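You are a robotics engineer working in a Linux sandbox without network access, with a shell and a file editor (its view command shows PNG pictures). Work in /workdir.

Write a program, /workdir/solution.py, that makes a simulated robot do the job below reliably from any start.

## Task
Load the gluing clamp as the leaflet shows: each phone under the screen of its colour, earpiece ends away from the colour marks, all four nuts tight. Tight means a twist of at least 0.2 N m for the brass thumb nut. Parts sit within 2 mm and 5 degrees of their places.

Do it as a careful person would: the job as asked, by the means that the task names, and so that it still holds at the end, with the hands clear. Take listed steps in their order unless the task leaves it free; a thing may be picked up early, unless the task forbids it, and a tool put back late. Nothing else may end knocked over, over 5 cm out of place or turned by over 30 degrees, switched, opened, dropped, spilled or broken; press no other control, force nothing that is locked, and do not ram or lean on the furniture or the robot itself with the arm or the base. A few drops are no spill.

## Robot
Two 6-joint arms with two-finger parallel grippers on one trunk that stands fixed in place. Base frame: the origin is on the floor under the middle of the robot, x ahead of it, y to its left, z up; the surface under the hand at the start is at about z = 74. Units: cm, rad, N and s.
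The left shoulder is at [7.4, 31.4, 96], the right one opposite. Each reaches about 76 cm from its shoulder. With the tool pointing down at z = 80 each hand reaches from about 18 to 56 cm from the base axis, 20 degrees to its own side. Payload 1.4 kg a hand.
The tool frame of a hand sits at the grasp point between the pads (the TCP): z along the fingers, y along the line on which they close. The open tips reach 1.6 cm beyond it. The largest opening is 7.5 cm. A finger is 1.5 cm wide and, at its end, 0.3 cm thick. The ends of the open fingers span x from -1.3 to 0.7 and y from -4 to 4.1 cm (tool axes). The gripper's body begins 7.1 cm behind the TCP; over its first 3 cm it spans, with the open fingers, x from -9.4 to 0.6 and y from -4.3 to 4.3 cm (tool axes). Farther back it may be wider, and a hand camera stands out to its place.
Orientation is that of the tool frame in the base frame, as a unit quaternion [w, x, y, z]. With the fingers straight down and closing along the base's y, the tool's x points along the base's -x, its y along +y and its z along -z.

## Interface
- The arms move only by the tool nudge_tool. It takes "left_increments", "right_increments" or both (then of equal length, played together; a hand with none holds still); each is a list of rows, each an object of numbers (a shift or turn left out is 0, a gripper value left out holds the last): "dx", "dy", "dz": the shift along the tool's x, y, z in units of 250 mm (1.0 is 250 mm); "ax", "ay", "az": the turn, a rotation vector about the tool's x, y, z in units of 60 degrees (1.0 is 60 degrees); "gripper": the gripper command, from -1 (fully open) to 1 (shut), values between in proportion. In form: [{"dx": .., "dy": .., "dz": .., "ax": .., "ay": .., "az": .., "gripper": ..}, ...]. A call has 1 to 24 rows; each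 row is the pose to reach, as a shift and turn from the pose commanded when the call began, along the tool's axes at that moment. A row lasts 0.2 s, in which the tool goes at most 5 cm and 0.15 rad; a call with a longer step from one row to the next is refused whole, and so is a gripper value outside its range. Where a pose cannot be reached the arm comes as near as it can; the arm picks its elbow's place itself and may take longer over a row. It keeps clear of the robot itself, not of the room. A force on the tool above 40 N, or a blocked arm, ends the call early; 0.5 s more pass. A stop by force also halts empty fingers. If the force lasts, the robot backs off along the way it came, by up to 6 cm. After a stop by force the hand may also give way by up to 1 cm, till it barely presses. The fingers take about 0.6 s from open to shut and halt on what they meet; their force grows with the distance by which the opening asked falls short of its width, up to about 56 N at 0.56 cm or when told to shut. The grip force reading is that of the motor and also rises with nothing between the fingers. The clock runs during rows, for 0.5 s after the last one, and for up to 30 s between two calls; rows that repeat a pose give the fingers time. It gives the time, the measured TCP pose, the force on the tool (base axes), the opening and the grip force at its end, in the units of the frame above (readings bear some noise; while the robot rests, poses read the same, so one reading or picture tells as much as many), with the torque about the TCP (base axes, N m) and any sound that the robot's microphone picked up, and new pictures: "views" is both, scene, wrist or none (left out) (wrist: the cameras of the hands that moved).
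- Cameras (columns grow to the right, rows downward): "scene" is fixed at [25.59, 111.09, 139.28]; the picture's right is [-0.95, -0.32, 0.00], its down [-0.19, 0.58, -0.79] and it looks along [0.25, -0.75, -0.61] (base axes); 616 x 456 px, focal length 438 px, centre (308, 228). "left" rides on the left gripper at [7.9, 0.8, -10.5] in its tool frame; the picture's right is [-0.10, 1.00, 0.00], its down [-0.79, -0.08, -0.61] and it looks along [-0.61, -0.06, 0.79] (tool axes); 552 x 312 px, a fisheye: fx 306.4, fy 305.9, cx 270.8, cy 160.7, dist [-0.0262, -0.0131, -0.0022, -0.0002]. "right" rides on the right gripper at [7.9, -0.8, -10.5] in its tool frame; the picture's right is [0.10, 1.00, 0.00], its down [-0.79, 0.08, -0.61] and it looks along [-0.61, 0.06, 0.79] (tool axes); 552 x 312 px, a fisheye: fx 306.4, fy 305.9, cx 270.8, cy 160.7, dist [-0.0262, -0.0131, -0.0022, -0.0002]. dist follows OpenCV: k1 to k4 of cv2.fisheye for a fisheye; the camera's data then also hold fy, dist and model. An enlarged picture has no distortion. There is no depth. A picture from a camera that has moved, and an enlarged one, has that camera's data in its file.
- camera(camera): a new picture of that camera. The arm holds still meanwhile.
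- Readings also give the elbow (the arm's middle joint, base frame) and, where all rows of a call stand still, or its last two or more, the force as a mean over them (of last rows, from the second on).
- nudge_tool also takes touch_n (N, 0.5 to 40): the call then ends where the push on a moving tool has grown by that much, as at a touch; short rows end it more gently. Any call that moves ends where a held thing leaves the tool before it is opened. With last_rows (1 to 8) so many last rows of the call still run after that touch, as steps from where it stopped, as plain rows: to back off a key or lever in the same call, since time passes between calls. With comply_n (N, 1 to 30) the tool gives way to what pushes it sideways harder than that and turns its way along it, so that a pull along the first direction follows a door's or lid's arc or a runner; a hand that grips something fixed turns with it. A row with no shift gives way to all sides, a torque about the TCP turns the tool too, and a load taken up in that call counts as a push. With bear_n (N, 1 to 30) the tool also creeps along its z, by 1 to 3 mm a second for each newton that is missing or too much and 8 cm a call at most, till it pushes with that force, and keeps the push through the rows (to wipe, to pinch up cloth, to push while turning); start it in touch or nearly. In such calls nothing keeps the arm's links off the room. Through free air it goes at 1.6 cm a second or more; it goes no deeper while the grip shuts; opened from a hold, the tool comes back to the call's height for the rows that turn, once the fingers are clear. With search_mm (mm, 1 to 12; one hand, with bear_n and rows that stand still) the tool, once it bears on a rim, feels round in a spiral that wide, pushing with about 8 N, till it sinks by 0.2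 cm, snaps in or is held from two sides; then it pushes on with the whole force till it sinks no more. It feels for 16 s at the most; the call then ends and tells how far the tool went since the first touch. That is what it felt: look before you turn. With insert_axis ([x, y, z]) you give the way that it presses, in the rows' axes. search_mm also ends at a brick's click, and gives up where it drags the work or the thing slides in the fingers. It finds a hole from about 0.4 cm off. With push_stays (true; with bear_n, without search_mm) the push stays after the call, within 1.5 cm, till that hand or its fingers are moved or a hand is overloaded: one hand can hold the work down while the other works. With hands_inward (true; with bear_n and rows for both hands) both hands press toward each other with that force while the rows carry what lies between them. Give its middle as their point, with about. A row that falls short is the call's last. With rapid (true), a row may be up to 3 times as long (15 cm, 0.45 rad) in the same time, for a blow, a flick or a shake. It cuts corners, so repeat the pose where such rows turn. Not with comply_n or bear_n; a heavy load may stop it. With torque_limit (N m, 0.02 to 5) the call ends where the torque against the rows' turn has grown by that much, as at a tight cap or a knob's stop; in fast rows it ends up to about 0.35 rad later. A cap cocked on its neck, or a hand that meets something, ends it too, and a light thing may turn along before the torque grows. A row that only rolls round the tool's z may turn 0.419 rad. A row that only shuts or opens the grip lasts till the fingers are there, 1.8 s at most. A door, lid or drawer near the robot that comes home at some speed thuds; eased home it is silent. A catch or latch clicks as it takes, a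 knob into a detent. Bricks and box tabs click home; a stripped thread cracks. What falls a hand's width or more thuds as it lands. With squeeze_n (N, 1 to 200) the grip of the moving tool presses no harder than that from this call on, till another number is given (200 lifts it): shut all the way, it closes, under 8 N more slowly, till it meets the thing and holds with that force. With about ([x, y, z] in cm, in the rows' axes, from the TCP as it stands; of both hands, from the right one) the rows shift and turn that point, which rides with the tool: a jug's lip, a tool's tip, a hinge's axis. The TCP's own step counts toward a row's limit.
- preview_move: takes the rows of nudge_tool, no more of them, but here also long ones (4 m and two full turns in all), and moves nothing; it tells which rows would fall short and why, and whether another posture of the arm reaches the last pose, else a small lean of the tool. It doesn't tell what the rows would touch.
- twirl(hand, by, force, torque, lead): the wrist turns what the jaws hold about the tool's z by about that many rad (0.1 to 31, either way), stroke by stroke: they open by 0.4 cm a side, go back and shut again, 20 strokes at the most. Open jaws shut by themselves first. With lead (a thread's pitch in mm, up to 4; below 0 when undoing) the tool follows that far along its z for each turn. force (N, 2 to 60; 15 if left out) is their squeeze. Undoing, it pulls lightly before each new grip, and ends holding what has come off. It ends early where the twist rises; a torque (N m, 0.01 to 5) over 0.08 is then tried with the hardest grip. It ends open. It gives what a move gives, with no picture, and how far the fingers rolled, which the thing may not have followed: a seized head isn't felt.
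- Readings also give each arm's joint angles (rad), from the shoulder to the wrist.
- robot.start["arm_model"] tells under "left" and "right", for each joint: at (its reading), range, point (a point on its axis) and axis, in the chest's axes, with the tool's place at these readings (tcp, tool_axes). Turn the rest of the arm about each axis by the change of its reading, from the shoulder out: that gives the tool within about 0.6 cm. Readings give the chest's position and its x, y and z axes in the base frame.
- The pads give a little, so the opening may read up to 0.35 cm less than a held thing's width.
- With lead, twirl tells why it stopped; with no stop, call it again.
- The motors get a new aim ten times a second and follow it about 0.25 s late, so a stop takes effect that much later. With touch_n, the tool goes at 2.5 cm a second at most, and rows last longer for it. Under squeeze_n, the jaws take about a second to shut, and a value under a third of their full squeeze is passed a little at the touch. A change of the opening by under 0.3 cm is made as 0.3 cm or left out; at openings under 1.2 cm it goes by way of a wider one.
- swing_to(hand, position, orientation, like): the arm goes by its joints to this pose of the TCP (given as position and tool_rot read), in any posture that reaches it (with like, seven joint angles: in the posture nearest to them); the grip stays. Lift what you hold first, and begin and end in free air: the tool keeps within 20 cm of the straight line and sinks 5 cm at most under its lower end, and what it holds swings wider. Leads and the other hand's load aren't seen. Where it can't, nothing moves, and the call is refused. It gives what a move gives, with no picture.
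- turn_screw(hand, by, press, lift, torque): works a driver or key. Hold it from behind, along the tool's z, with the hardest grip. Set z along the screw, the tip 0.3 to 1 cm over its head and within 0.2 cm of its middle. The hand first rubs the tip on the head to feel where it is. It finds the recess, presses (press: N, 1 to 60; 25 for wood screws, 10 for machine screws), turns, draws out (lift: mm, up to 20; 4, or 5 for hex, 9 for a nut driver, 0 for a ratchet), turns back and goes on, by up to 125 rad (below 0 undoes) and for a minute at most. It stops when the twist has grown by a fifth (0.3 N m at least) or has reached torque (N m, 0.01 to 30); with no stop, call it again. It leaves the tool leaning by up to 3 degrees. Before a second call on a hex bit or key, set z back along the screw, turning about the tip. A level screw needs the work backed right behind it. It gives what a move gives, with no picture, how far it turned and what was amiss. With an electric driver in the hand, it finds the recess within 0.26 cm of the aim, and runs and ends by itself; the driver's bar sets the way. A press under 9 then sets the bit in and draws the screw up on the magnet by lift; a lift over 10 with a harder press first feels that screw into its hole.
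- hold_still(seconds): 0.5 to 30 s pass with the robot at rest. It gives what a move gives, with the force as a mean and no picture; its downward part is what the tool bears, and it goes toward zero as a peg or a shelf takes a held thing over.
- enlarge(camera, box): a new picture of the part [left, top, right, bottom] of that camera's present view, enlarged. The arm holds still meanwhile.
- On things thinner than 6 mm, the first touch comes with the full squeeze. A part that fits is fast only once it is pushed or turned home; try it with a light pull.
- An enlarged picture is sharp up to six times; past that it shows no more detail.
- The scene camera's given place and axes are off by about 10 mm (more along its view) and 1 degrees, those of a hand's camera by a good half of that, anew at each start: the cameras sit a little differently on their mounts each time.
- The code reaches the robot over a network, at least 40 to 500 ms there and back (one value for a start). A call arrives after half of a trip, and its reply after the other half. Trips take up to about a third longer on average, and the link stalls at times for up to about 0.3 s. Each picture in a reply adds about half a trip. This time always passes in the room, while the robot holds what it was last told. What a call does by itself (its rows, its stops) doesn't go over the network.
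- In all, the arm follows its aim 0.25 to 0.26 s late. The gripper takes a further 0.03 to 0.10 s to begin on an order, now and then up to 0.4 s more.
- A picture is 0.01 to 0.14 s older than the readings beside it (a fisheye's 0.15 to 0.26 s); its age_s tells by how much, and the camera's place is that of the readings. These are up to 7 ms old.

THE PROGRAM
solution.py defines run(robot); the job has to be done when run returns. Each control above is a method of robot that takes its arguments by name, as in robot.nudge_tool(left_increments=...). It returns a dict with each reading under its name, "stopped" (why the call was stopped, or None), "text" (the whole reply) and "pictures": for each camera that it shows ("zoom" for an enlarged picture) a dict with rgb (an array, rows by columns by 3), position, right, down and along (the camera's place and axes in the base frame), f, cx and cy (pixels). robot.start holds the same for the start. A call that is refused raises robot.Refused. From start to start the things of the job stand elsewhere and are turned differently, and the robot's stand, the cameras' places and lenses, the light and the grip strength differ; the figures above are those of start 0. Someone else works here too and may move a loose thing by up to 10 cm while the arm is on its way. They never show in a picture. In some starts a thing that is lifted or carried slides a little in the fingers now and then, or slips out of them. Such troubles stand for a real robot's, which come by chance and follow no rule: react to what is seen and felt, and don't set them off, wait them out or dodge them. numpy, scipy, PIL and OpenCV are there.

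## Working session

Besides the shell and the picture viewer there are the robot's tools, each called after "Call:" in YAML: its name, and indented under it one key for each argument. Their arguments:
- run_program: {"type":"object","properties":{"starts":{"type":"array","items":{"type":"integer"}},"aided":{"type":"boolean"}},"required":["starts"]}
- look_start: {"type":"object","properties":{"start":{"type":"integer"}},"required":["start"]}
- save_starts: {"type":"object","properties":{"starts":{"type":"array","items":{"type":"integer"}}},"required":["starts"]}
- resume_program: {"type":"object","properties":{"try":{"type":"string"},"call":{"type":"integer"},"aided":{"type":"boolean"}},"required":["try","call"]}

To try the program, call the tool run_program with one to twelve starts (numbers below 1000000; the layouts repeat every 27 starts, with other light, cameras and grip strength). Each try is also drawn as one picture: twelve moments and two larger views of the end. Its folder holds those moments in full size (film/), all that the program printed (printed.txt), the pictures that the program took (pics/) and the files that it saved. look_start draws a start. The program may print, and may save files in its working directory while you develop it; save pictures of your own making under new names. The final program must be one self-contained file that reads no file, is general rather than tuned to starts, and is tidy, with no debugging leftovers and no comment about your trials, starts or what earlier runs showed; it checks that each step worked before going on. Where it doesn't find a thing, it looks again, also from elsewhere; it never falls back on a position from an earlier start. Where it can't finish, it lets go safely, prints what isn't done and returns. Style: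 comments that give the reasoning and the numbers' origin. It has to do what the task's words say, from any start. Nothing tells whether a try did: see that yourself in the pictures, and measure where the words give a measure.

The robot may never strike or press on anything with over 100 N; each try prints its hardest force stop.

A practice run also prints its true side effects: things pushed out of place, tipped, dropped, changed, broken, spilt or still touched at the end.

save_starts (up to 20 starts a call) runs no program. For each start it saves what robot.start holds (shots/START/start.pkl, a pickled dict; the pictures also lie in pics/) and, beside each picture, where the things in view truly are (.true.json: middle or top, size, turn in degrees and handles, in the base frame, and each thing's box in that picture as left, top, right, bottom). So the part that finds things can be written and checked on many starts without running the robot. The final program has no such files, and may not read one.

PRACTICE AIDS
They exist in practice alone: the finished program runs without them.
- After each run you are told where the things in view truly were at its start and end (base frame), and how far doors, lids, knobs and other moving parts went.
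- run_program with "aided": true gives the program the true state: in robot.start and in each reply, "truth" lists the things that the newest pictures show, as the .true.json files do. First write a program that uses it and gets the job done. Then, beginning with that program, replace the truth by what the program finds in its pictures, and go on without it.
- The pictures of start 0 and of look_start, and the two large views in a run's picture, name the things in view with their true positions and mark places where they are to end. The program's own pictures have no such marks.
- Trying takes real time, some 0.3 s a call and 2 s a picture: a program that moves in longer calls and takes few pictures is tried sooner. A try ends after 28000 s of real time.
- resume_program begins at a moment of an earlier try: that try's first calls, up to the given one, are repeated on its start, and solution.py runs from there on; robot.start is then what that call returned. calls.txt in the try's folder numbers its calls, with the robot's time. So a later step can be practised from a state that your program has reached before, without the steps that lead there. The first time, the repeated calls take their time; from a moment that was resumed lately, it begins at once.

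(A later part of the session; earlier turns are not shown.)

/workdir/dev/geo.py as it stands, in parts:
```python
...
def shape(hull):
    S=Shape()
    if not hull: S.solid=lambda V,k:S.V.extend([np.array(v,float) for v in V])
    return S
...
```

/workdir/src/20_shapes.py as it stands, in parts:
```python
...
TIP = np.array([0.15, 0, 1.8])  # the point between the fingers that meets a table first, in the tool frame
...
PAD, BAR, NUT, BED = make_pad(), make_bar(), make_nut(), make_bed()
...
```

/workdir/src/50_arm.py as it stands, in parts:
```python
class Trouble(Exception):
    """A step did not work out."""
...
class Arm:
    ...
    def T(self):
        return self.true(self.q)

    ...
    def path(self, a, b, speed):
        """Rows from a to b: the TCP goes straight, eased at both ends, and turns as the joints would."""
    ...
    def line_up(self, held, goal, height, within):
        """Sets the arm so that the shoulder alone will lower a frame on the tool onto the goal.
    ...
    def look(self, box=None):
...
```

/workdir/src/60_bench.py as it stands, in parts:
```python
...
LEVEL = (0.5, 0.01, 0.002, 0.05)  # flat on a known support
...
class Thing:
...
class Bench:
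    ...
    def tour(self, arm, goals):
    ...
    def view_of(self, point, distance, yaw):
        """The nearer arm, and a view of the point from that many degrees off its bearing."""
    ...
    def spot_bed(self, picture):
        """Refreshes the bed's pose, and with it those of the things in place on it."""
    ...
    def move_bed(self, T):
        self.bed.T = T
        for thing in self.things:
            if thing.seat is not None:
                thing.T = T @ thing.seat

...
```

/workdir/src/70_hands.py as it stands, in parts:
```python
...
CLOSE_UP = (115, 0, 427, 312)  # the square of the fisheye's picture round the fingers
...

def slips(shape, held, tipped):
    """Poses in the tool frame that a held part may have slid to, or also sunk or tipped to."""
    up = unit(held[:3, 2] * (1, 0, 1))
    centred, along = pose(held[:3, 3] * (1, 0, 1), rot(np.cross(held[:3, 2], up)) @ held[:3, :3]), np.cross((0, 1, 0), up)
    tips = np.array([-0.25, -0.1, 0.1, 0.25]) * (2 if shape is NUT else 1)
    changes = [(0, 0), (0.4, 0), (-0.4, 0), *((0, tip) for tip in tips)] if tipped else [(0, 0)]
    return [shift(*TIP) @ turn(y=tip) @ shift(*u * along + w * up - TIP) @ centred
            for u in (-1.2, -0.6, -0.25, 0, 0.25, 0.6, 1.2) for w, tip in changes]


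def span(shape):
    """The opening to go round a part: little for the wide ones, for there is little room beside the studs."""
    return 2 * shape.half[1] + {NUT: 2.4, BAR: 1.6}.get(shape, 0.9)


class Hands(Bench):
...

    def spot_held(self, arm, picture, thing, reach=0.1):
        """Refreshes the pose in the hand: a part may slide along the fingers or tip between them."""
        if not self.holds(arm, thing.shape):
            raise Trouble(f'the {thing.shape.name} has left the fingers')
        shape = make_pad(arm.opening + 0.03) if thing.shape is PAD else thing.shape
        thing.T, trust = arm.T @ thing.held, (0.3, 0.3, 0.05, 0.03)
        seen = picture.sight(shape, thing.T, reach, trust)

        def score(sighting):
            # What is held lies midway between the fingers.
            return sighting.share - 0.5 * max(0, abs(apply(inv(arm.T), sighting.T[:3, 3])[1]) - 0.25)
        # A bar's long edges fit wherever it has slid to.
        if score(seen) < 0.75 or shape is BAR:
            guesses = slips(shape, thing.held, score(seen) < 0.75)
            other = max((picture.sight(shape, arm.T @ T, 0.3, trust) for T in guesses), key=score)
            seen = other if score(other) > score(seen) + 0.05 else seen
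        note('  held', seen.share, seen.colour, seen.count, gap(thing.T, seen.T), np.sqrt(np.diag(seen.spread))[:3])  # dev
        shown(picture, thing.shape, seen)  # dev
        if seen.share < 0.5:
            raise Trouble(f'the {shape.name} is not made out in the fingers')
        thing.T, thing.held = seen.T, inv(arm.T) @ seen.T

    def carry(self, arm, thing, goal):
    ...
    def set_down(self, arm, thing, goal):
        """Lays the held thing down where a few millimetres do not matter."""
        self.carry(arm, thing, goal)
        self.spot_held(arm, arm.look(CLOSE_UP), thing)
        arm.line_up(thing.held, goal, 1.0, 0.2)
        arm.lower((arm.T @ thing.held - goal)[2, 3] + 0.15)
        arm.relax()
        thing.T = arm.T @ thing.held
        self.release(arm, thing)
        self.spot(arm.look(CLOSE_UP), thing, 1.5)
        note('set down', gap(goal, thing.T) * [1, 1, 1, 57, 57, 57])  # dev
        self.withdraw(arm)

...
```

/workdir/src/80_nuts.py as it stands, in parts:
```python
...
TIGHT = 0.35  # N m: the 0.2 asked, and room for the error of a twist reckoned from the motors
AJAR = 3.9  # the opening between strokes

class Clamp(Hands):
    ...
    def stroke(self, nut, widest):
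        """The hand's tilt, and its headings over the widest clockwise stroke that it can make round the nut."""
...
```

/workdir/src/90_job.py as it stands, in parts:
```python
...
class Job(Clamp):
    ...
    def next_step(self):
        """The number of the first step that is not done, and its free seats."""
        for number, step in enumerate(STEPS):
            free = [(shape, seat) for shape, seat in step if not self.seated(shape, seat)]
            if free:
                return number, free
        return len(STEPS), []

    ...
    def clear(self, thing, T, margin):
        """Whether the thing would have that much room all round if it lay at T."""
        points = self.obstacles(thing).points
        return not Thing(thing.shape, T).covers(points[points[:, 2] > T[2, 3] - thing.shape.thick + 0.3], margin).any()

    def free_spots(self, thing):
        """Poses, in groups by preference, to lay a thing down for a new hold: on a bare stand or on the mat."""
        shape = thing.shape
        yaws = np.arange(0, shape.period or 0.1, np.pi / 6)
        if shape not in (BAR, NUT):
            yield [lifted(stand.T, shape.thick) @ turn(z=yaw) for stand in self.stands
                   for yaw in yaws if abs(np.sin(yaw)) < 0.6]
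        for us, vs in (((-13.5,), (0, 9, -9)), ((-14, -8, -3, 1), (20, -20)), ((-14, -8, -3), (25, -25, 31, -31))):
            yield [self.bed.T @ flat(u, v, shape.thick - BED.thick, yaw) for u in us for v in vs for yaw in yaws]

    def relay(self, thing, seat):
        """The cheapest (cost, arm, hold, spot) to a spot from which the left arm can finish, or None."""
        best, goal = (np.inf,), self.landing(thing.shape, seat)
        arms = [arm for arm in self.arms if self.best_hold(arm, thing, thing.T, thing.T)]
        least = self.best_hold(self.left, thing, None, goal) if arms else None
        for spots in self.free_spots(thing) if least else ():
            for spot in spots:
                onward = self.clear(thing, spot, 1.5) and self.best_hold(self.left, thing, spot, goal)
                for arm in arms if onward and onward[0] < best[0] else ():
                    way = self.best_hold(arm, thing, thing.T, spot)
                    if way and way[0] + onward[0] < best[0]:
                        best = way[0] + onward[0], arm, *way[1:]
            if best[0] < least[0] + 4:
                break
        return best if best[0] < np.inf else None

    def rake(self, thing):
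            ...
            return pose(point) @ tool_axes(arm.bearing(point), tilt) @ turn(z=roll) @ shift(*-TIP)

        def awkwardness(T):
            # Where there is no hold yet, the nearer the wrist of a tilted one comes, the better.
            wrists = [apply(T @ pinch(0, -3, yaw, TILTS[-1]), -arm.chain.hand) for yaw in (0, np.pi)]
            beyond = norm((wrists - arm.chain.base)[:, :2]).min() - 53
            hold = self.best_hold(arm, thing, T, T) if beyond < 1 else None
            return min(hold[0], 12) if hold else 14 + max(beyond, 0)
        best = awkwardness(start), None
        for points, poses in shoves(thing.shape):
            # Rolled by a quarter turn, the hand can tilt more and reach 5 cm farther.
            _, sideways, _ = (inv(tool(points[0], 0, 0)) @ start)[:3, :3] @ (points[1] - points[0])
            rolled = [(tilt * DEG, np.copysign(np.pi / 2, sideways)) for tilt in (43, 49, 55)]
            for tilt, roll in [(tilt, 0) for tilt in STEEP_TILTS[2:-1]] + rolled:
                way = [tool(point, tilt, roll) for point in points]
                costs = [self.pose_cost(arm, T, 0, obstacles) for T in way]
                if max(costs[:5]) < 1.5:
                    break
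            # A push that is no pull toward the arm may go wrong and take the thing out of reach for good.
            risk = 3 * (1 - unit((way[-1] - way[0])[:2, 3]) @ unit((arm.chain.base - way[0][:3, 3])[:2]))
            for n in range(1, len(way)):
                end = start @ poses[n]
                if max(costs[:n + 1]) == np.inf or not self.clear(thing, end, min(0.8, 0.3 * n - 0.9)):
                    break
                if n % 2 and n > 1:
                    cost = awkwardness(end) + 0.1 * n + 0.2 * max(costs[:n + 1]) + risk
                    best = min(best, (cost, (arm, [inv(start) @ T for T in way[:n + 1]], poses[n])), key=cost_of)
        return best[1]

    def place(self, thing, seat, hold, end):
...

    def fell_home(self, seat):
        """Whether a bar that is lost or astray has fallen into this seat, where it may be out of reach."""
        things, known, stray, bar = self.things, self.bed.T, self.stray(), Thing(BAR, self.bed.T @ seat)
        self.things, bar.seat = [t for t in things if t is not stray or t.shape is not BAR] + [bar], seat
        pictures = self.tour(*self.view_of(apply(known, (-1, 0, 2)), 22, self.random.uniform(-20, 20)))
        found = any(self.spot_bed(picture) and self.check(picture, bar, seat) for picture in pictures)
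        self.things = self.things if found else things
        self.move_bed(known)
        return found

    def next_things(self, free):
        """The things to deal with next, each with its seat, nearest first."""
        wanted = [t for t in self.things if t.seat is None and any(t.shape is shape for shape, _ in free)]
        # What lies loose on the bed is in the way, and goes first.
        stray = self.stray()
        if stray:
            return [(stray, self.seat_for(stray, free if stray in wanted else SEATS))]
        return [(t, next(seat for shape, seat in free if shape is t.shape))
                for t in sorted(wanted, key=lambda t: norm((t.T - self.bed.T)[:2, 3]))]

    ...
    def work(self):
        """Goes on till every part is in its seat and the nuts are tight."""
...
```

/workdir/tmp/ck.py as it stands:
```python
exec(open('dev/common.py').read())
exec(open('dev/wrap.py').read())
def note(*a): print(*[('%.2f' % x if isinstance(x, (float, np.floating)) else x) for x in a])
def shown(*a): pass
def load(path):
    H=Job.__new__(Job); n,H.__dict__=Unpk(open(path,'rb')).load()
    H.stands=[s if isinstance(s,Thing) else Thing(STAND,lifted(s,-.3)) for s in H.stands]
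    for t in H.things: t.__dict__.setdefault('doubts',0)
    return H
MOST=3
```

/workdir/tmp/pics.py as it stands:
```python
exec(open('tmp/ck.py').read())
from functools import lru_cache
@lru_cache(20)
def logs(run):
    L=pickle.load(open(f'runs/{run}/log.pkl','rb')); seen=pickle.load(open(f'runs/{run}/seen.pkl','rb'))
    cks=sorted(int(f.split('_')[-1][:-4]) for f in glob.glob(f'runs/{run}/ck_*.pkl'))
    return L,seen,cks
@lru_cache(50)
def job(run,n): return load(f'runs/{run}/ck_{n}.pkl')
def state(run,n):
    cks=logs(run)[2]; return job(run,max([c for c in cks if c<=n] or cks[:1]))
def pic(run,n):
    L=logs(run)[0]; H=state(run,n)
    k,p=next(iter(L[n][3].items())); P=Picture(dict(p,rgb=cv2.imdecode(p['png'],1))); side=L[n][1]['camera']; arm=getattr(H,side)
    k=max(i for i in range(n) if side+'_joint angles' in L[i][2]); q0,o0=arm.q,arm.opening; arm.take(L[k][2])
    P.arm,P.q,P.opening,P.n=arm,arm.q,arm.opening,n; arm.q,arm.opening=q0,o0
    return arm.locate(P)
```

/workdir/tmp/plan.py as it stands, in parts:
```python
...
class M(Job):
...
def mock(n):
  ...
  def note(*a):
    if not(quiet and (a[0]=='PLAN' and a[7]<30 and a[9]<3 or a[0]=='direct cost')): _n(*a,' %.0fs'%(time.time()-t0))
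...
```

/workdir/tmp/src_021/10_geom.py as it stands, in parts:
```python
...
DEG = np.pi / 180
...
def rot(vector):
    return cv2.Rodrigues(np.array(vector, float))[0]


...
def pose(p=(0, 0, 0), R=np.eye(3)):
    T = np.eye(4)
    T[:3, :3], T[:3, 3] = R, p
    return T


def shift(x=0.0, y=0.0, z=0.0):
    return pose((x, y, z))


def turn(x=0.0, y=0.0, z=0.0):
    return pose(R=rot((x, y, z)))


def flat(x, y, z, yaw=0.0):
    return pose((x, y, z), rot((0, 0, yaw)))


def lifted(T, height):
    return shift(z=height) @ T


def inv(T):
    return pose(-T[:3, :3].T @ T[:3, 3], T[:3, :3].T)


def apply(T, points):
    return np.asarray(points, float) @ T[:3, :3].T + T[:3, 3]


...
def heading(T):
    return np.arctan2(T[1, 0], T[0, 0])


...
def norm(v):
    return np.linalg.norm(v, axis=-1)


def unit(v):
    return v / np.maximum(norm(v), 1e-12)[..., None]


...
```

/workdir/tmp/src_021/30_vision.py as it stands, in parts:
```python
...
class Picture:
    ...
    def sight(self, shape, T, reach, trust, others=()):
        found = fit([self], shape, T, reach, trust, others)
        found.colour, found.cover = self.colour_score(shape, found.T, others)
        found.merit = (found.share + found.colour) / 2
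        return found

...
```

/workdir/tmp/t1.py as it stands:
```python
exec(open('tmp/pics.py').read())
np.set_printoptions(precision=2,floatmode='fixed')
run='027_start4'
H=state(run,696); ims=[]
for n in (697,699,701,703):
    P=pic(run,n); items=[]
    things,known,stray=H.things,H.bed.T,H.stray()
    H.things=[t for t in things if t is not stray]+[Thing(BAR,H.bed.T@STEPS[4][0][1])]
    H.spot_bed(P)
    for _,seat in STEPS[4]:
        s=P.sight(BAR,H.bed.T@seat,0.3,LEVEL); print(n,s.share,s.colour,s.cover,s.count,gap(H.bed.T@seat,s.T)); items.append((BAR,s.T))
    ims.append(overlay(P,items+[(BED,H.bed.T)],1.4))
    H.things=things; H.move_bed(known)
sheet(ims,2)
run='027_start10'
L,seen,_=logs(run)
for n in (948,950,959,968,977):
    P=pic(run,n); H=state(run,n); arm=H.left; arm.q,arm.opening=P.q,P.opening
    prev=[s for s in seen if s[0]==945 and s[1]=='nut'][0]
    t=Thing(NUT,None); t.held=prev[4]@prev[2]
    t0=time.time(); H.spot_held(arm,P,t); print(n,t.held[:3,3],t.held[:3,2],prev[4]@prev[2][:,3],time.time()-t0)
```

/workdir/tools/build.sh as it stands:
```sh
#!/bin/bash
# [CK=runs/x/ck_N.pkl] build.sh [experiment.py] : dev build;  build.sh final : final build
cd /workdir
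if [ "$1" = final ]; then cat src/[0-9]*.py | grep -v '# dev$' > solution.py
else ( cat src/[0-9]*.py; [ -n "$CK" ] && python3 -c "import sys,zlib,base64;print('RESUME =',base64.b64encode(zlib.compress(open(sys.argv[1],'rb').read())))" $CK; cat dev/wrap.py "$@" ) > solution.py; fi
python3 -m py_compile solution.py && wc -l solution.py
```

View /workdir/tmp/a.png

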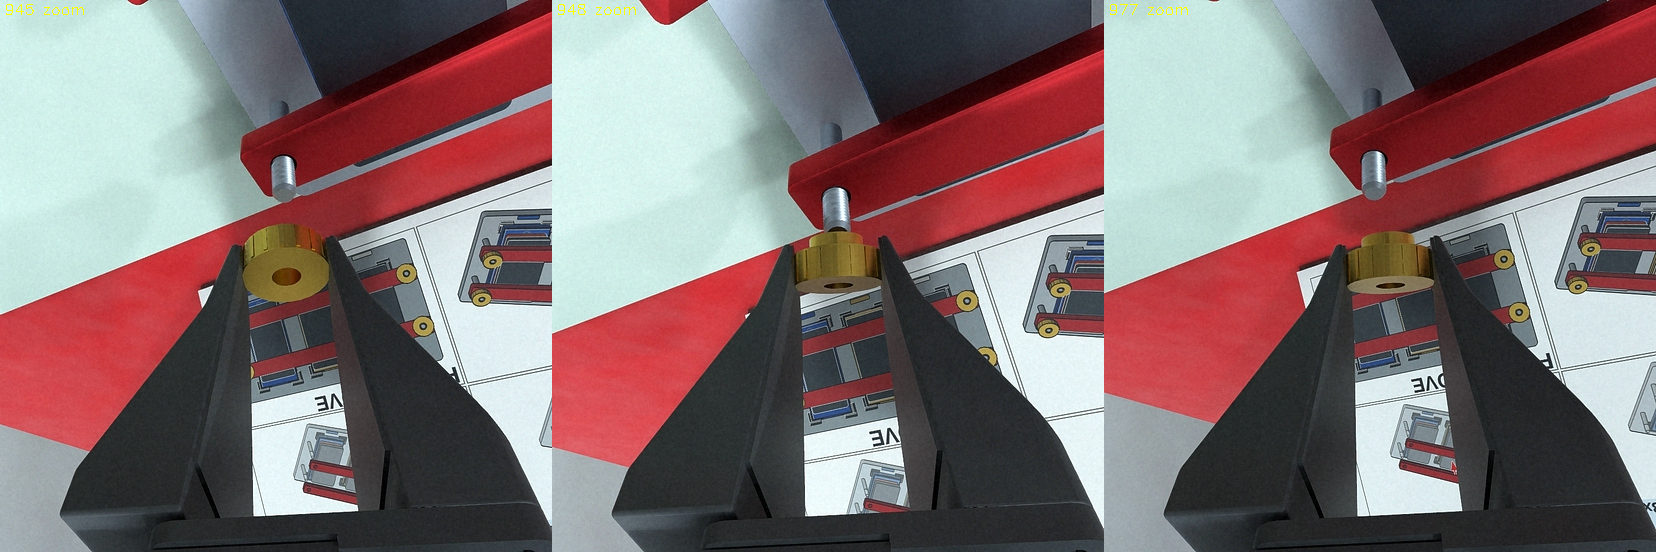

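```bash
cd /workdir && cat > tmp/e2.py <<'E'
import sys; sys.path.insert(0,'tools'); from ed import *
cut(70, "def slips(shape, held, tipped):", "def span(shape):", '''def slips(shape, held, tipped):
    """Poses in the tool frame that a held part may have slid to, or also sunk or tipped to."""
    up = unit(held[:3, 2] * (1, 0, 1))
    along = np.cross((0, 1, 0), up)
    centred = pose(held[:3, 3] * (1, 0, 1), rot(np.cross(held[:3, 2], up)) @ held[:3, :3])
    pivot, most = (apply(centred, (0, 0, -0.45)), 0.5) if shape is NUT else (TIP, 0.25)
    changes = [(0, 0), (0.4, 0), (-0.4, 0)] + [(0, share * most) for share in (-1, -0.4, 0.4, 1)]
    return [shift(*pivot) @ turn(y=tip) @ shift(*u * along + w * up - pivot) @ centred
            for u in (-1.2, -0.6, -0.25, 0, 0.25, 0.6, 1.2) for w, tip in (changes if tipped else changes[:1])]


''')
sub(70, '''    def spot_held(self, arm, picture, thing, reach=0.1):
''', '''    def spot_held(self, arm, picture, thing, reach=0.1, needed=True):
''')
sub(70, '''        if seen.share < 0.5:
            raise Trouble(f'the {shape.name} is not made out in the fingers')
        thing.T, thing.held = seen.T, inv(arm.T) @ seen.T
''', '''        if seen.share > 0.5:
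            thing.T, thing.held = seen.T, inv(arm.T) @ seen.T
        elif needed:
            raise Trouble(f'the {shape.name} is not made out in the fingers')
''')
sub(70, '''        self.spot_held(arm, arm.look(CLOSE_UP), thing)
        arm.line_up(thing.held, goal, 1.0, 0.2)''', '''        self.spot_held(arm, arm.look(CLOSE_UP), thing, needed=False)
        arm.line_up(thing.held, goal, 1.0, 0.2)''')
cut(90, "    def fell_home(self, seat):", "    def next_things(self, free):", '''    def fell_home(self, seat):
        """Whether a bar that is lost or astray lies in this seat after all, where it may be out of reach."""
        things, known, stray, bar = self.things, self.bed.T, self.stray(), Thing(BAR, self.bed.T @ seat)
        self.things, bar.seat = [t for t in things if t is not stray or t.shape is not BAR] + [bar], seat
        pictures = self.tour(*self.view_of(apply(known, (-1, 0, 2)), 22, self.random.uniform(-20, 20)))
        seen = pictures and self.spot_bed(pictures[0]) and pictures[0].sight(BAR, bar.T, 0.3, LEVEL)
        found = seen and seen.share > 0.65 and seen.colour > 0.3 and norm((seen.T - bar.T)[:2, 3]) < 0.4
        note('FELL HOME', found, seen and (seen.share, seen.colour))  # dev
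        self.things = self.things if found else things
        self.move_bed(known)
        return found

''')
sub(90, '''        for us, vs in (((-13.5,), (0, 9, -9)), ((-14, -8, -3, 1), (20, -20)), ((-14, -8, -3), (25, -25, 31, -31))):
''', '''        # Before the bed, beside it, farther out, and last in any gap of the mat.
        for us, vs in (((-13.5,), (0, 9, -9)), ((-14, -8, -3, 1), (20, -20)), ((-14, -8, -3), (25, -25, 31, -31)),
                       (range(-21, 0, 3), range(-36, 37, 3))):
''')
sub(90, '''        for spots in self.free_spots(thing) if least else ():
''', '''        for group, spots in enumerate(self.free_spots(thing) if least else ()):
''')
sub(90, "            if best[0] < least[0] + 4:\n", "            if best[0] < least[0] + (4 if group < 3 else 8):\n")
sub(90, "        best = awkwardness(start), None\n", "        now, best = awkwardness(start), (np.inf, None)\n")
sub(90, '''                    cost = awkwardness(end) + 0.1 * n + 0.2 * max(costs[:n + 1]) + risk
                    best = min(best, (cost, (arm, [inv(start) @ T for T in way[:n + 1]], poses[n])), key=cost_of)
''', '''                    cost = awkwardness(end) + 0.1 * n + 0.2 * max(costs[:n + 1])
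                    if cost < now and cost + risk < best[0]:
                        best = cost + risk, (arm, [inv(start) @ T for T in way[:n + 1]], poses[n])
''')
sub(80, "AJAR = 3.9  # the opening between strokes", "AJAR = 4.6  # the opening between strokes: 1 cm to either side of a nut")
E
python3 tmp/e2.py && tools/build.sh && timeout 300 python3 tmp/t1.py 2>&1 | tail -10;  (timeout 500 python3 tmp/plan.py q 0 1 2 3 4 5 6 > tmp/q1.txt 2>&1 &) ; timeout 500 python3 tmp/plan.py q 7 8 9 10 11 12 13 > tmp/q2.txt 2>&1; sleep 15; f(){ cat $@ | sed -E 's/ +[0-9]+s$//; s/\] -[0-9]+\.[0-9]+ /] /'; }; diff <(f tmp/p1.txt tmp/p2.txt) <(f tmp/q1.txt tmp/q2.txt) | cut -c1-170; grep -h -B1 "^==" tmp/q?.txt | grep -o "[0-9]*s$" | tr '\n' ' '
```

```text
2329 solution.py
  held 0.94 0.70 76 [ 0.29 -0.14  0.08  0.20  0.39 -0.01] [0.15 0.07 0.12]
948 [-0.74 -0.01  0.78] [-0.65 -0.02 -0.76] [-0.41  0.02  0.77  1.00] 0.7215783596038818
  held 0.63 0.48 52 [ 0.37 -0.21 -0.09  0.22  0.46 -0.01] [0.10 0.05 0.08]
950 [-0.79 -0.04  0.97] [-0.70 -0.01 -0.71] [-0.41  0.02  0.77  1.00] 0.7382097244262695
  held 0.67 0.38 56 [ 0.54 -0.29 -0.26  0.23  0.45  0.06] [0.15 0.05 0.12]
959 [-0.93 -0.08  1.17] [-0.70 -0.01 -0.71] [-0.41  0.02  0.77  1.00] 0.681765079498291
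  held 0.67 0.43 56 [ 0.39 -0.21 -0.09  0.22  0.46  0.03] [0.10 0.05 0.08]
968 [-0.80 -0.04  0.99] [-0.70 -0.02 -0.71] [-0.41  0.02  0.77  1.00] 0.7102761268615723
  held 0.63 0.39 57 [ 0.05 -0.19  0.12  0.23  0.46 -0.02] [0.10 0.04 0.07]
977 [-0.56 -0.14  0.70] [-0.71 -0.01 -0.71] [-0.41  0.02  0.77  1.00] 0.6589059829711914
137,142c137,145
<   look gold phone
<   look white phone
<   look gold phone
< TROUBLE no hold is found for the gold phone
< Trying again: no hold is found for the gold phone
< FAILED
---
> RELAY left gold phone [34.8 53.0 75.0] to [30.7 54.0 75.0] 120.00 hold [ 1.2 -0.0  1.2] 0.00
> RELAY left white phone [39.3 61.6 75.0] to [37.7 55.0 75.0] 120.00 hold [ 1.2 -0.0  1.2] 0.00
> RELAY right platen [ 53.8 -18.4  75.2] to [37.1  9.0 76.0] 180.00 hold [ 1.4 -0.0  1.0] 8.00
> far bar 0.03 0.00
> RELAY left nut [27.1 41.0 75.4] to [38.2 30.0 75.8] 80.23 hold [0.6 0.0 0.6] 50.00
> STROKE [ -3.6 -13.3   5.7] 0.00 [ 85.9 -85.9]
> STROKE [ 3.6 13.3  5.7] 16.00 [ 85.9 -85.9]
> STROKE [  3.6 -13.3   5.7] 16.00 [ 85.9 -85.9]
> STROKE [-3.6 13.3  5.7] 0.00 [ 85.9 -85.9]
5s 5s 9s 7s 11s 4s 10s 7s 6s 8s 9s 12s 
```

```bash
cd /workdir && python3 - <<'E'
import sys; sys.path.insert(0,'tools'); from ed import *
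sub(70, "for share in (-1, -0.4, 0.4, 1)]", "for share in (-1, -0.7, -0.35, 0.35, 0.7, 1)]")
E
tools/build.sh && timeout 300 python3 tmp/t1.py 2>&1 | tail -10 | grep held; python3 -m pyflakes solution.py 2>/dev/null | head
```

```text
2329 solution.py
  held 0.96 0.70 79 [ 0.15 -0.08  0.19  0.20  0.40 -0.01] [0.09 0.04 0.07]
  held 0.98 0.64 79 [ 0.14 -0.08  0.20  0.20  0.40 -0.01] [0.09 0.04 0.07]
  held 0.96 0.61 78 [ 0.13 -0.10  0.20  0.21  0.39  0.05] [0.09 0.04 0.08]
  held 1.00 0.60 82 [ 0.12 -0.09  0.21  0.20  0.40  0.02] [0.09 0.04 0.06]
  held 0.99 0.63 81 [ 0.13 -0.07  0.21  0.20  0.39 -0.01] [0.10 0.05 0.07]
```

```bash
cd /workdir && cat > tmp/lay.py <<'E'
import sys; argv=sys.argv; sys.argv=['x']
exec(open('tmp/plan.py').read().split("if __name__")[0])
np.set_printoptions(precision=0,floatmode='fixed')
for n in range(14):
    J=mock(n); b=J.bed.T[:2,3]
    print(n,b,*[k[:3]+' '+' '.join('%.0f,%.0f@%.0f'%(*(t.T[:2,3]-b),heading(t.T)/DEG) for t in J.things if t.shape.kind==k)+' |' for k in ('phone','pad','platen')], ' '.join('%.0f,%.0f'%tuple(t.T[:2,3]-b) for t in J.things if t.shape.kind=='screen'))
E
python3 tmp/lay.py
```

```text
0 [52. 30.] pho -16,31@-176 -15,21@0 -16,43@-20 | pad 2,39@0 -2,29@-12 2,21@0 | pla 2,-21@0 8,-34@173 3,-49@-110 | -15,-21 -15,-39 -15,-30
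1 [47. 15.] pho -15,30@0 -15,21@0 -15,42@136 | pad 2,46@124 6,34@9 1,25@23 | pla 2,-21@0 -1,-33@-166 2,-46@-30 | -15,-21 -15,-39 -15,-30
2 [57. 20.] pho -15,30@0 -15,21@0 -15,39@0 | pad -2,44@118 2,30@0 2,21@0 | pla 2,-21@0 2,-30@0 -2,-47@101 | -15,-21 -15,-39 -15,-30
3 [52. 20.] pho -15,30@0 -15,21@0 -21,46@40 | pad 2,42@-159 2,30@0 2,21@0 | pla -4,-32@-68 8,-32@-66 2,-46@-91 | -15,-21 -15,-39 -15,-30
4 [57. 20.] pho -20,28@180 -15,21@0 -20,44@-112 | pad 2,39@0 2,30@0 2,21@0 | pla 2,-21@0 8,-31@5 -5,-41@106 | -15,-21 -15,-39 -15,-30
5 [47. 15.] pho -15,30@0 -15,21@0 -20,42@135 | pad 2,44@135 2,30@0 2,21@0 | pla 2,-21@0 7,-34@174 2,-47@-45 | -15,-21 -15,-39 -15,-30
6 [57. 15.] pho -15,30@0 -15,21@0 -13,45@-162 | pad 1,44@-74 2,30@0 2,21@0 | pla 2,-21@0 8,-29@-172 6,-44@86 | -15,-21 -15,-39 -15,-30
7 [52. 20.] pho -15,30@0 -15,21@0 -15,44@-135 | pad 4,42@144 2,30@0 2,21@0 | pla 2,-21@0 -4,-32@-121 6,-46@-171 | -15,-21 -15,-39 -15,-30
8 [57. 25.] pho -15,30@0 -13,22@-9 -13,44@-108 | pad 2,39@0 2,30@0 2,21@0 | pla 2,-21@0 2,-30@0 -4,-44@-126 | -15,-21 -15,-39 -15,-30
9 [52. 30.] pho -15,30@0 -15,21@0 -15,39@0 | pad 7,42@130 2,30@0 2,21@0 | pla 2,-21@0 2,-30@0 2,-43@-87 | -15,-21 -15,-39 -15,-30
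10 [52. 25.] pho -21,30@-2 -15,21@0 -5,45@-91 | pad 6,40@-97 2,30@0 2,21@0 | pla 2,-21@0 2,-30@0 3,-42@171 | -15,-21 -15,-39 -15,-30
11 [52. 30.] pho -12,32@-169 -17,23@-177 -20,42@166 | pad -4,43@58 2,30@0 2,21@0 | pla 2,-21@0 6,-30@-13 2,-48@172 | -15,-21 -15,-39 -15,-30
12 [62. 15.] pho -15,30@0 -15,21@0 -15,43@94 | pad 4,45@-41 2,30@0 2,21@0 | pla 2,-21@0 4,-29@-176 -7,-47@15 | -15,-21 -15,-39 -15,-30
13 [57. 25.] pho -21,29@-10 -15,21@0 -14,43@145 | pad 3,42@127 2,30@0 2,21@0 | pla 2,-21@0 2,-30@0 2,-47@130 | -15,-21 -15,-39 -15,-30
```

```bash
cd /workdir && cat > tmp/mc.py <<'E'
import sys; argv=sys.argv; sys.argv=['x']
exec(open('tmp/plan.py').read().split("if __name__")[0])
BEDS=[(51.7,30),(46.7,15),(56.7,20),(51.7,20),(56.7,15),(56.7,25),(51.7,25),(61.7,15),(61.7,20),(46.7,25),(56.7,30),(51.7,15),(61.7,10)]
def rand(seed):
    g=np.random.default_rng(seed); J=mock(2); b=np.array(BEDS[g.integers(len(BEDS))]); d=shift(*(b-J.bed.T[:2,3]))
    J.bed.T=d@J.bed.T
    for t in J.things: t.T=d@t.T
    rows={'phone':(-14.6,1),'pad':(1.6,1),'platen':(1.6,-1)}; loose=[]
    for k,(u,s) in rows.items():
        ts=[t for t in J.things if t.shape.kind==k]; g.shuffle(ts)
        for t,v in zip(ts,(21,30,39)): t.T=flat(b[0]+u,b[1]+s*v,t.T[2,3]); loose.append((v,t))
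    for v,t in sorted(loose,key=lambda x:-x[0]):
        if g.random()<{39:.9,30:.35,21:.2}[v]:
            for _ in range(200):
                r,a=g.uniform(3,11),g.uniform(0,2*np.pi); T=shift(r*np.cos(a),r*np.sin(a))@t.T@turn(z=g.uniform(-np.pi,np.pi))
                if T[0,3]-b[0]<9 and min(norm((T[:3,3]-a_.chain.base)[:2]) for a_ in J.arms)<69 and J.clear(t,lifted(T,-.35),1.2): t.T=T; break
    return J
if __name__=='__main__':
  for seed in range(int(argv[1]),int(argv[2])):
    J=rand(seed); ev=[]
    def note(*a):
        if a[0] in('RAKE','TROUBLE') : ev.append(' '.join(str(x.round(0) if hasattr(x,'round') else x) for x in a[:5]+a[-1:]))
        if a[0]=='RELAY' and a[1]=='left' and a[2]!='nut': ev.append('rl')
    _p=print
    def print(*a): pass
    t0=time.time(); ok='ok'
    try:
        J.work()
        for t in J.things:
            if t.shape is NUT: J.stroke(t,3.0)
    except (SystemExit,Trouble) as e: ok='FAILED %s '%e+str([(t.shape.name,t.T[:2,3],round(heading(t.T)/DEG)) for t in J.things if t.seat is None and t.shape in [s for s,_ in J.next_step()[1]]])
    print=_p; print(seed,J.bed.T[:2,3],ok,'%.0fs'%(time.time()-t0),' | '.join(ev),flush=True)
E
(timeout 560 python3 tmp/mc.py 0 50 > tmp/m1.txt 2>&1 &) ; timeout 560 python3 tmp/mc.py 50 100 > tmp/m2.txt 2>&1; sleep 3; cat tmp/m1.txt tmp/m2.txt | wc -l; cat tmp/m1.txt tmp/m2.txt | grep -c RAKE; cat tmp/m1.txt tmp/m2.txt | grep -v " ok " | cut -c1-420
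```

```text
99
50
```

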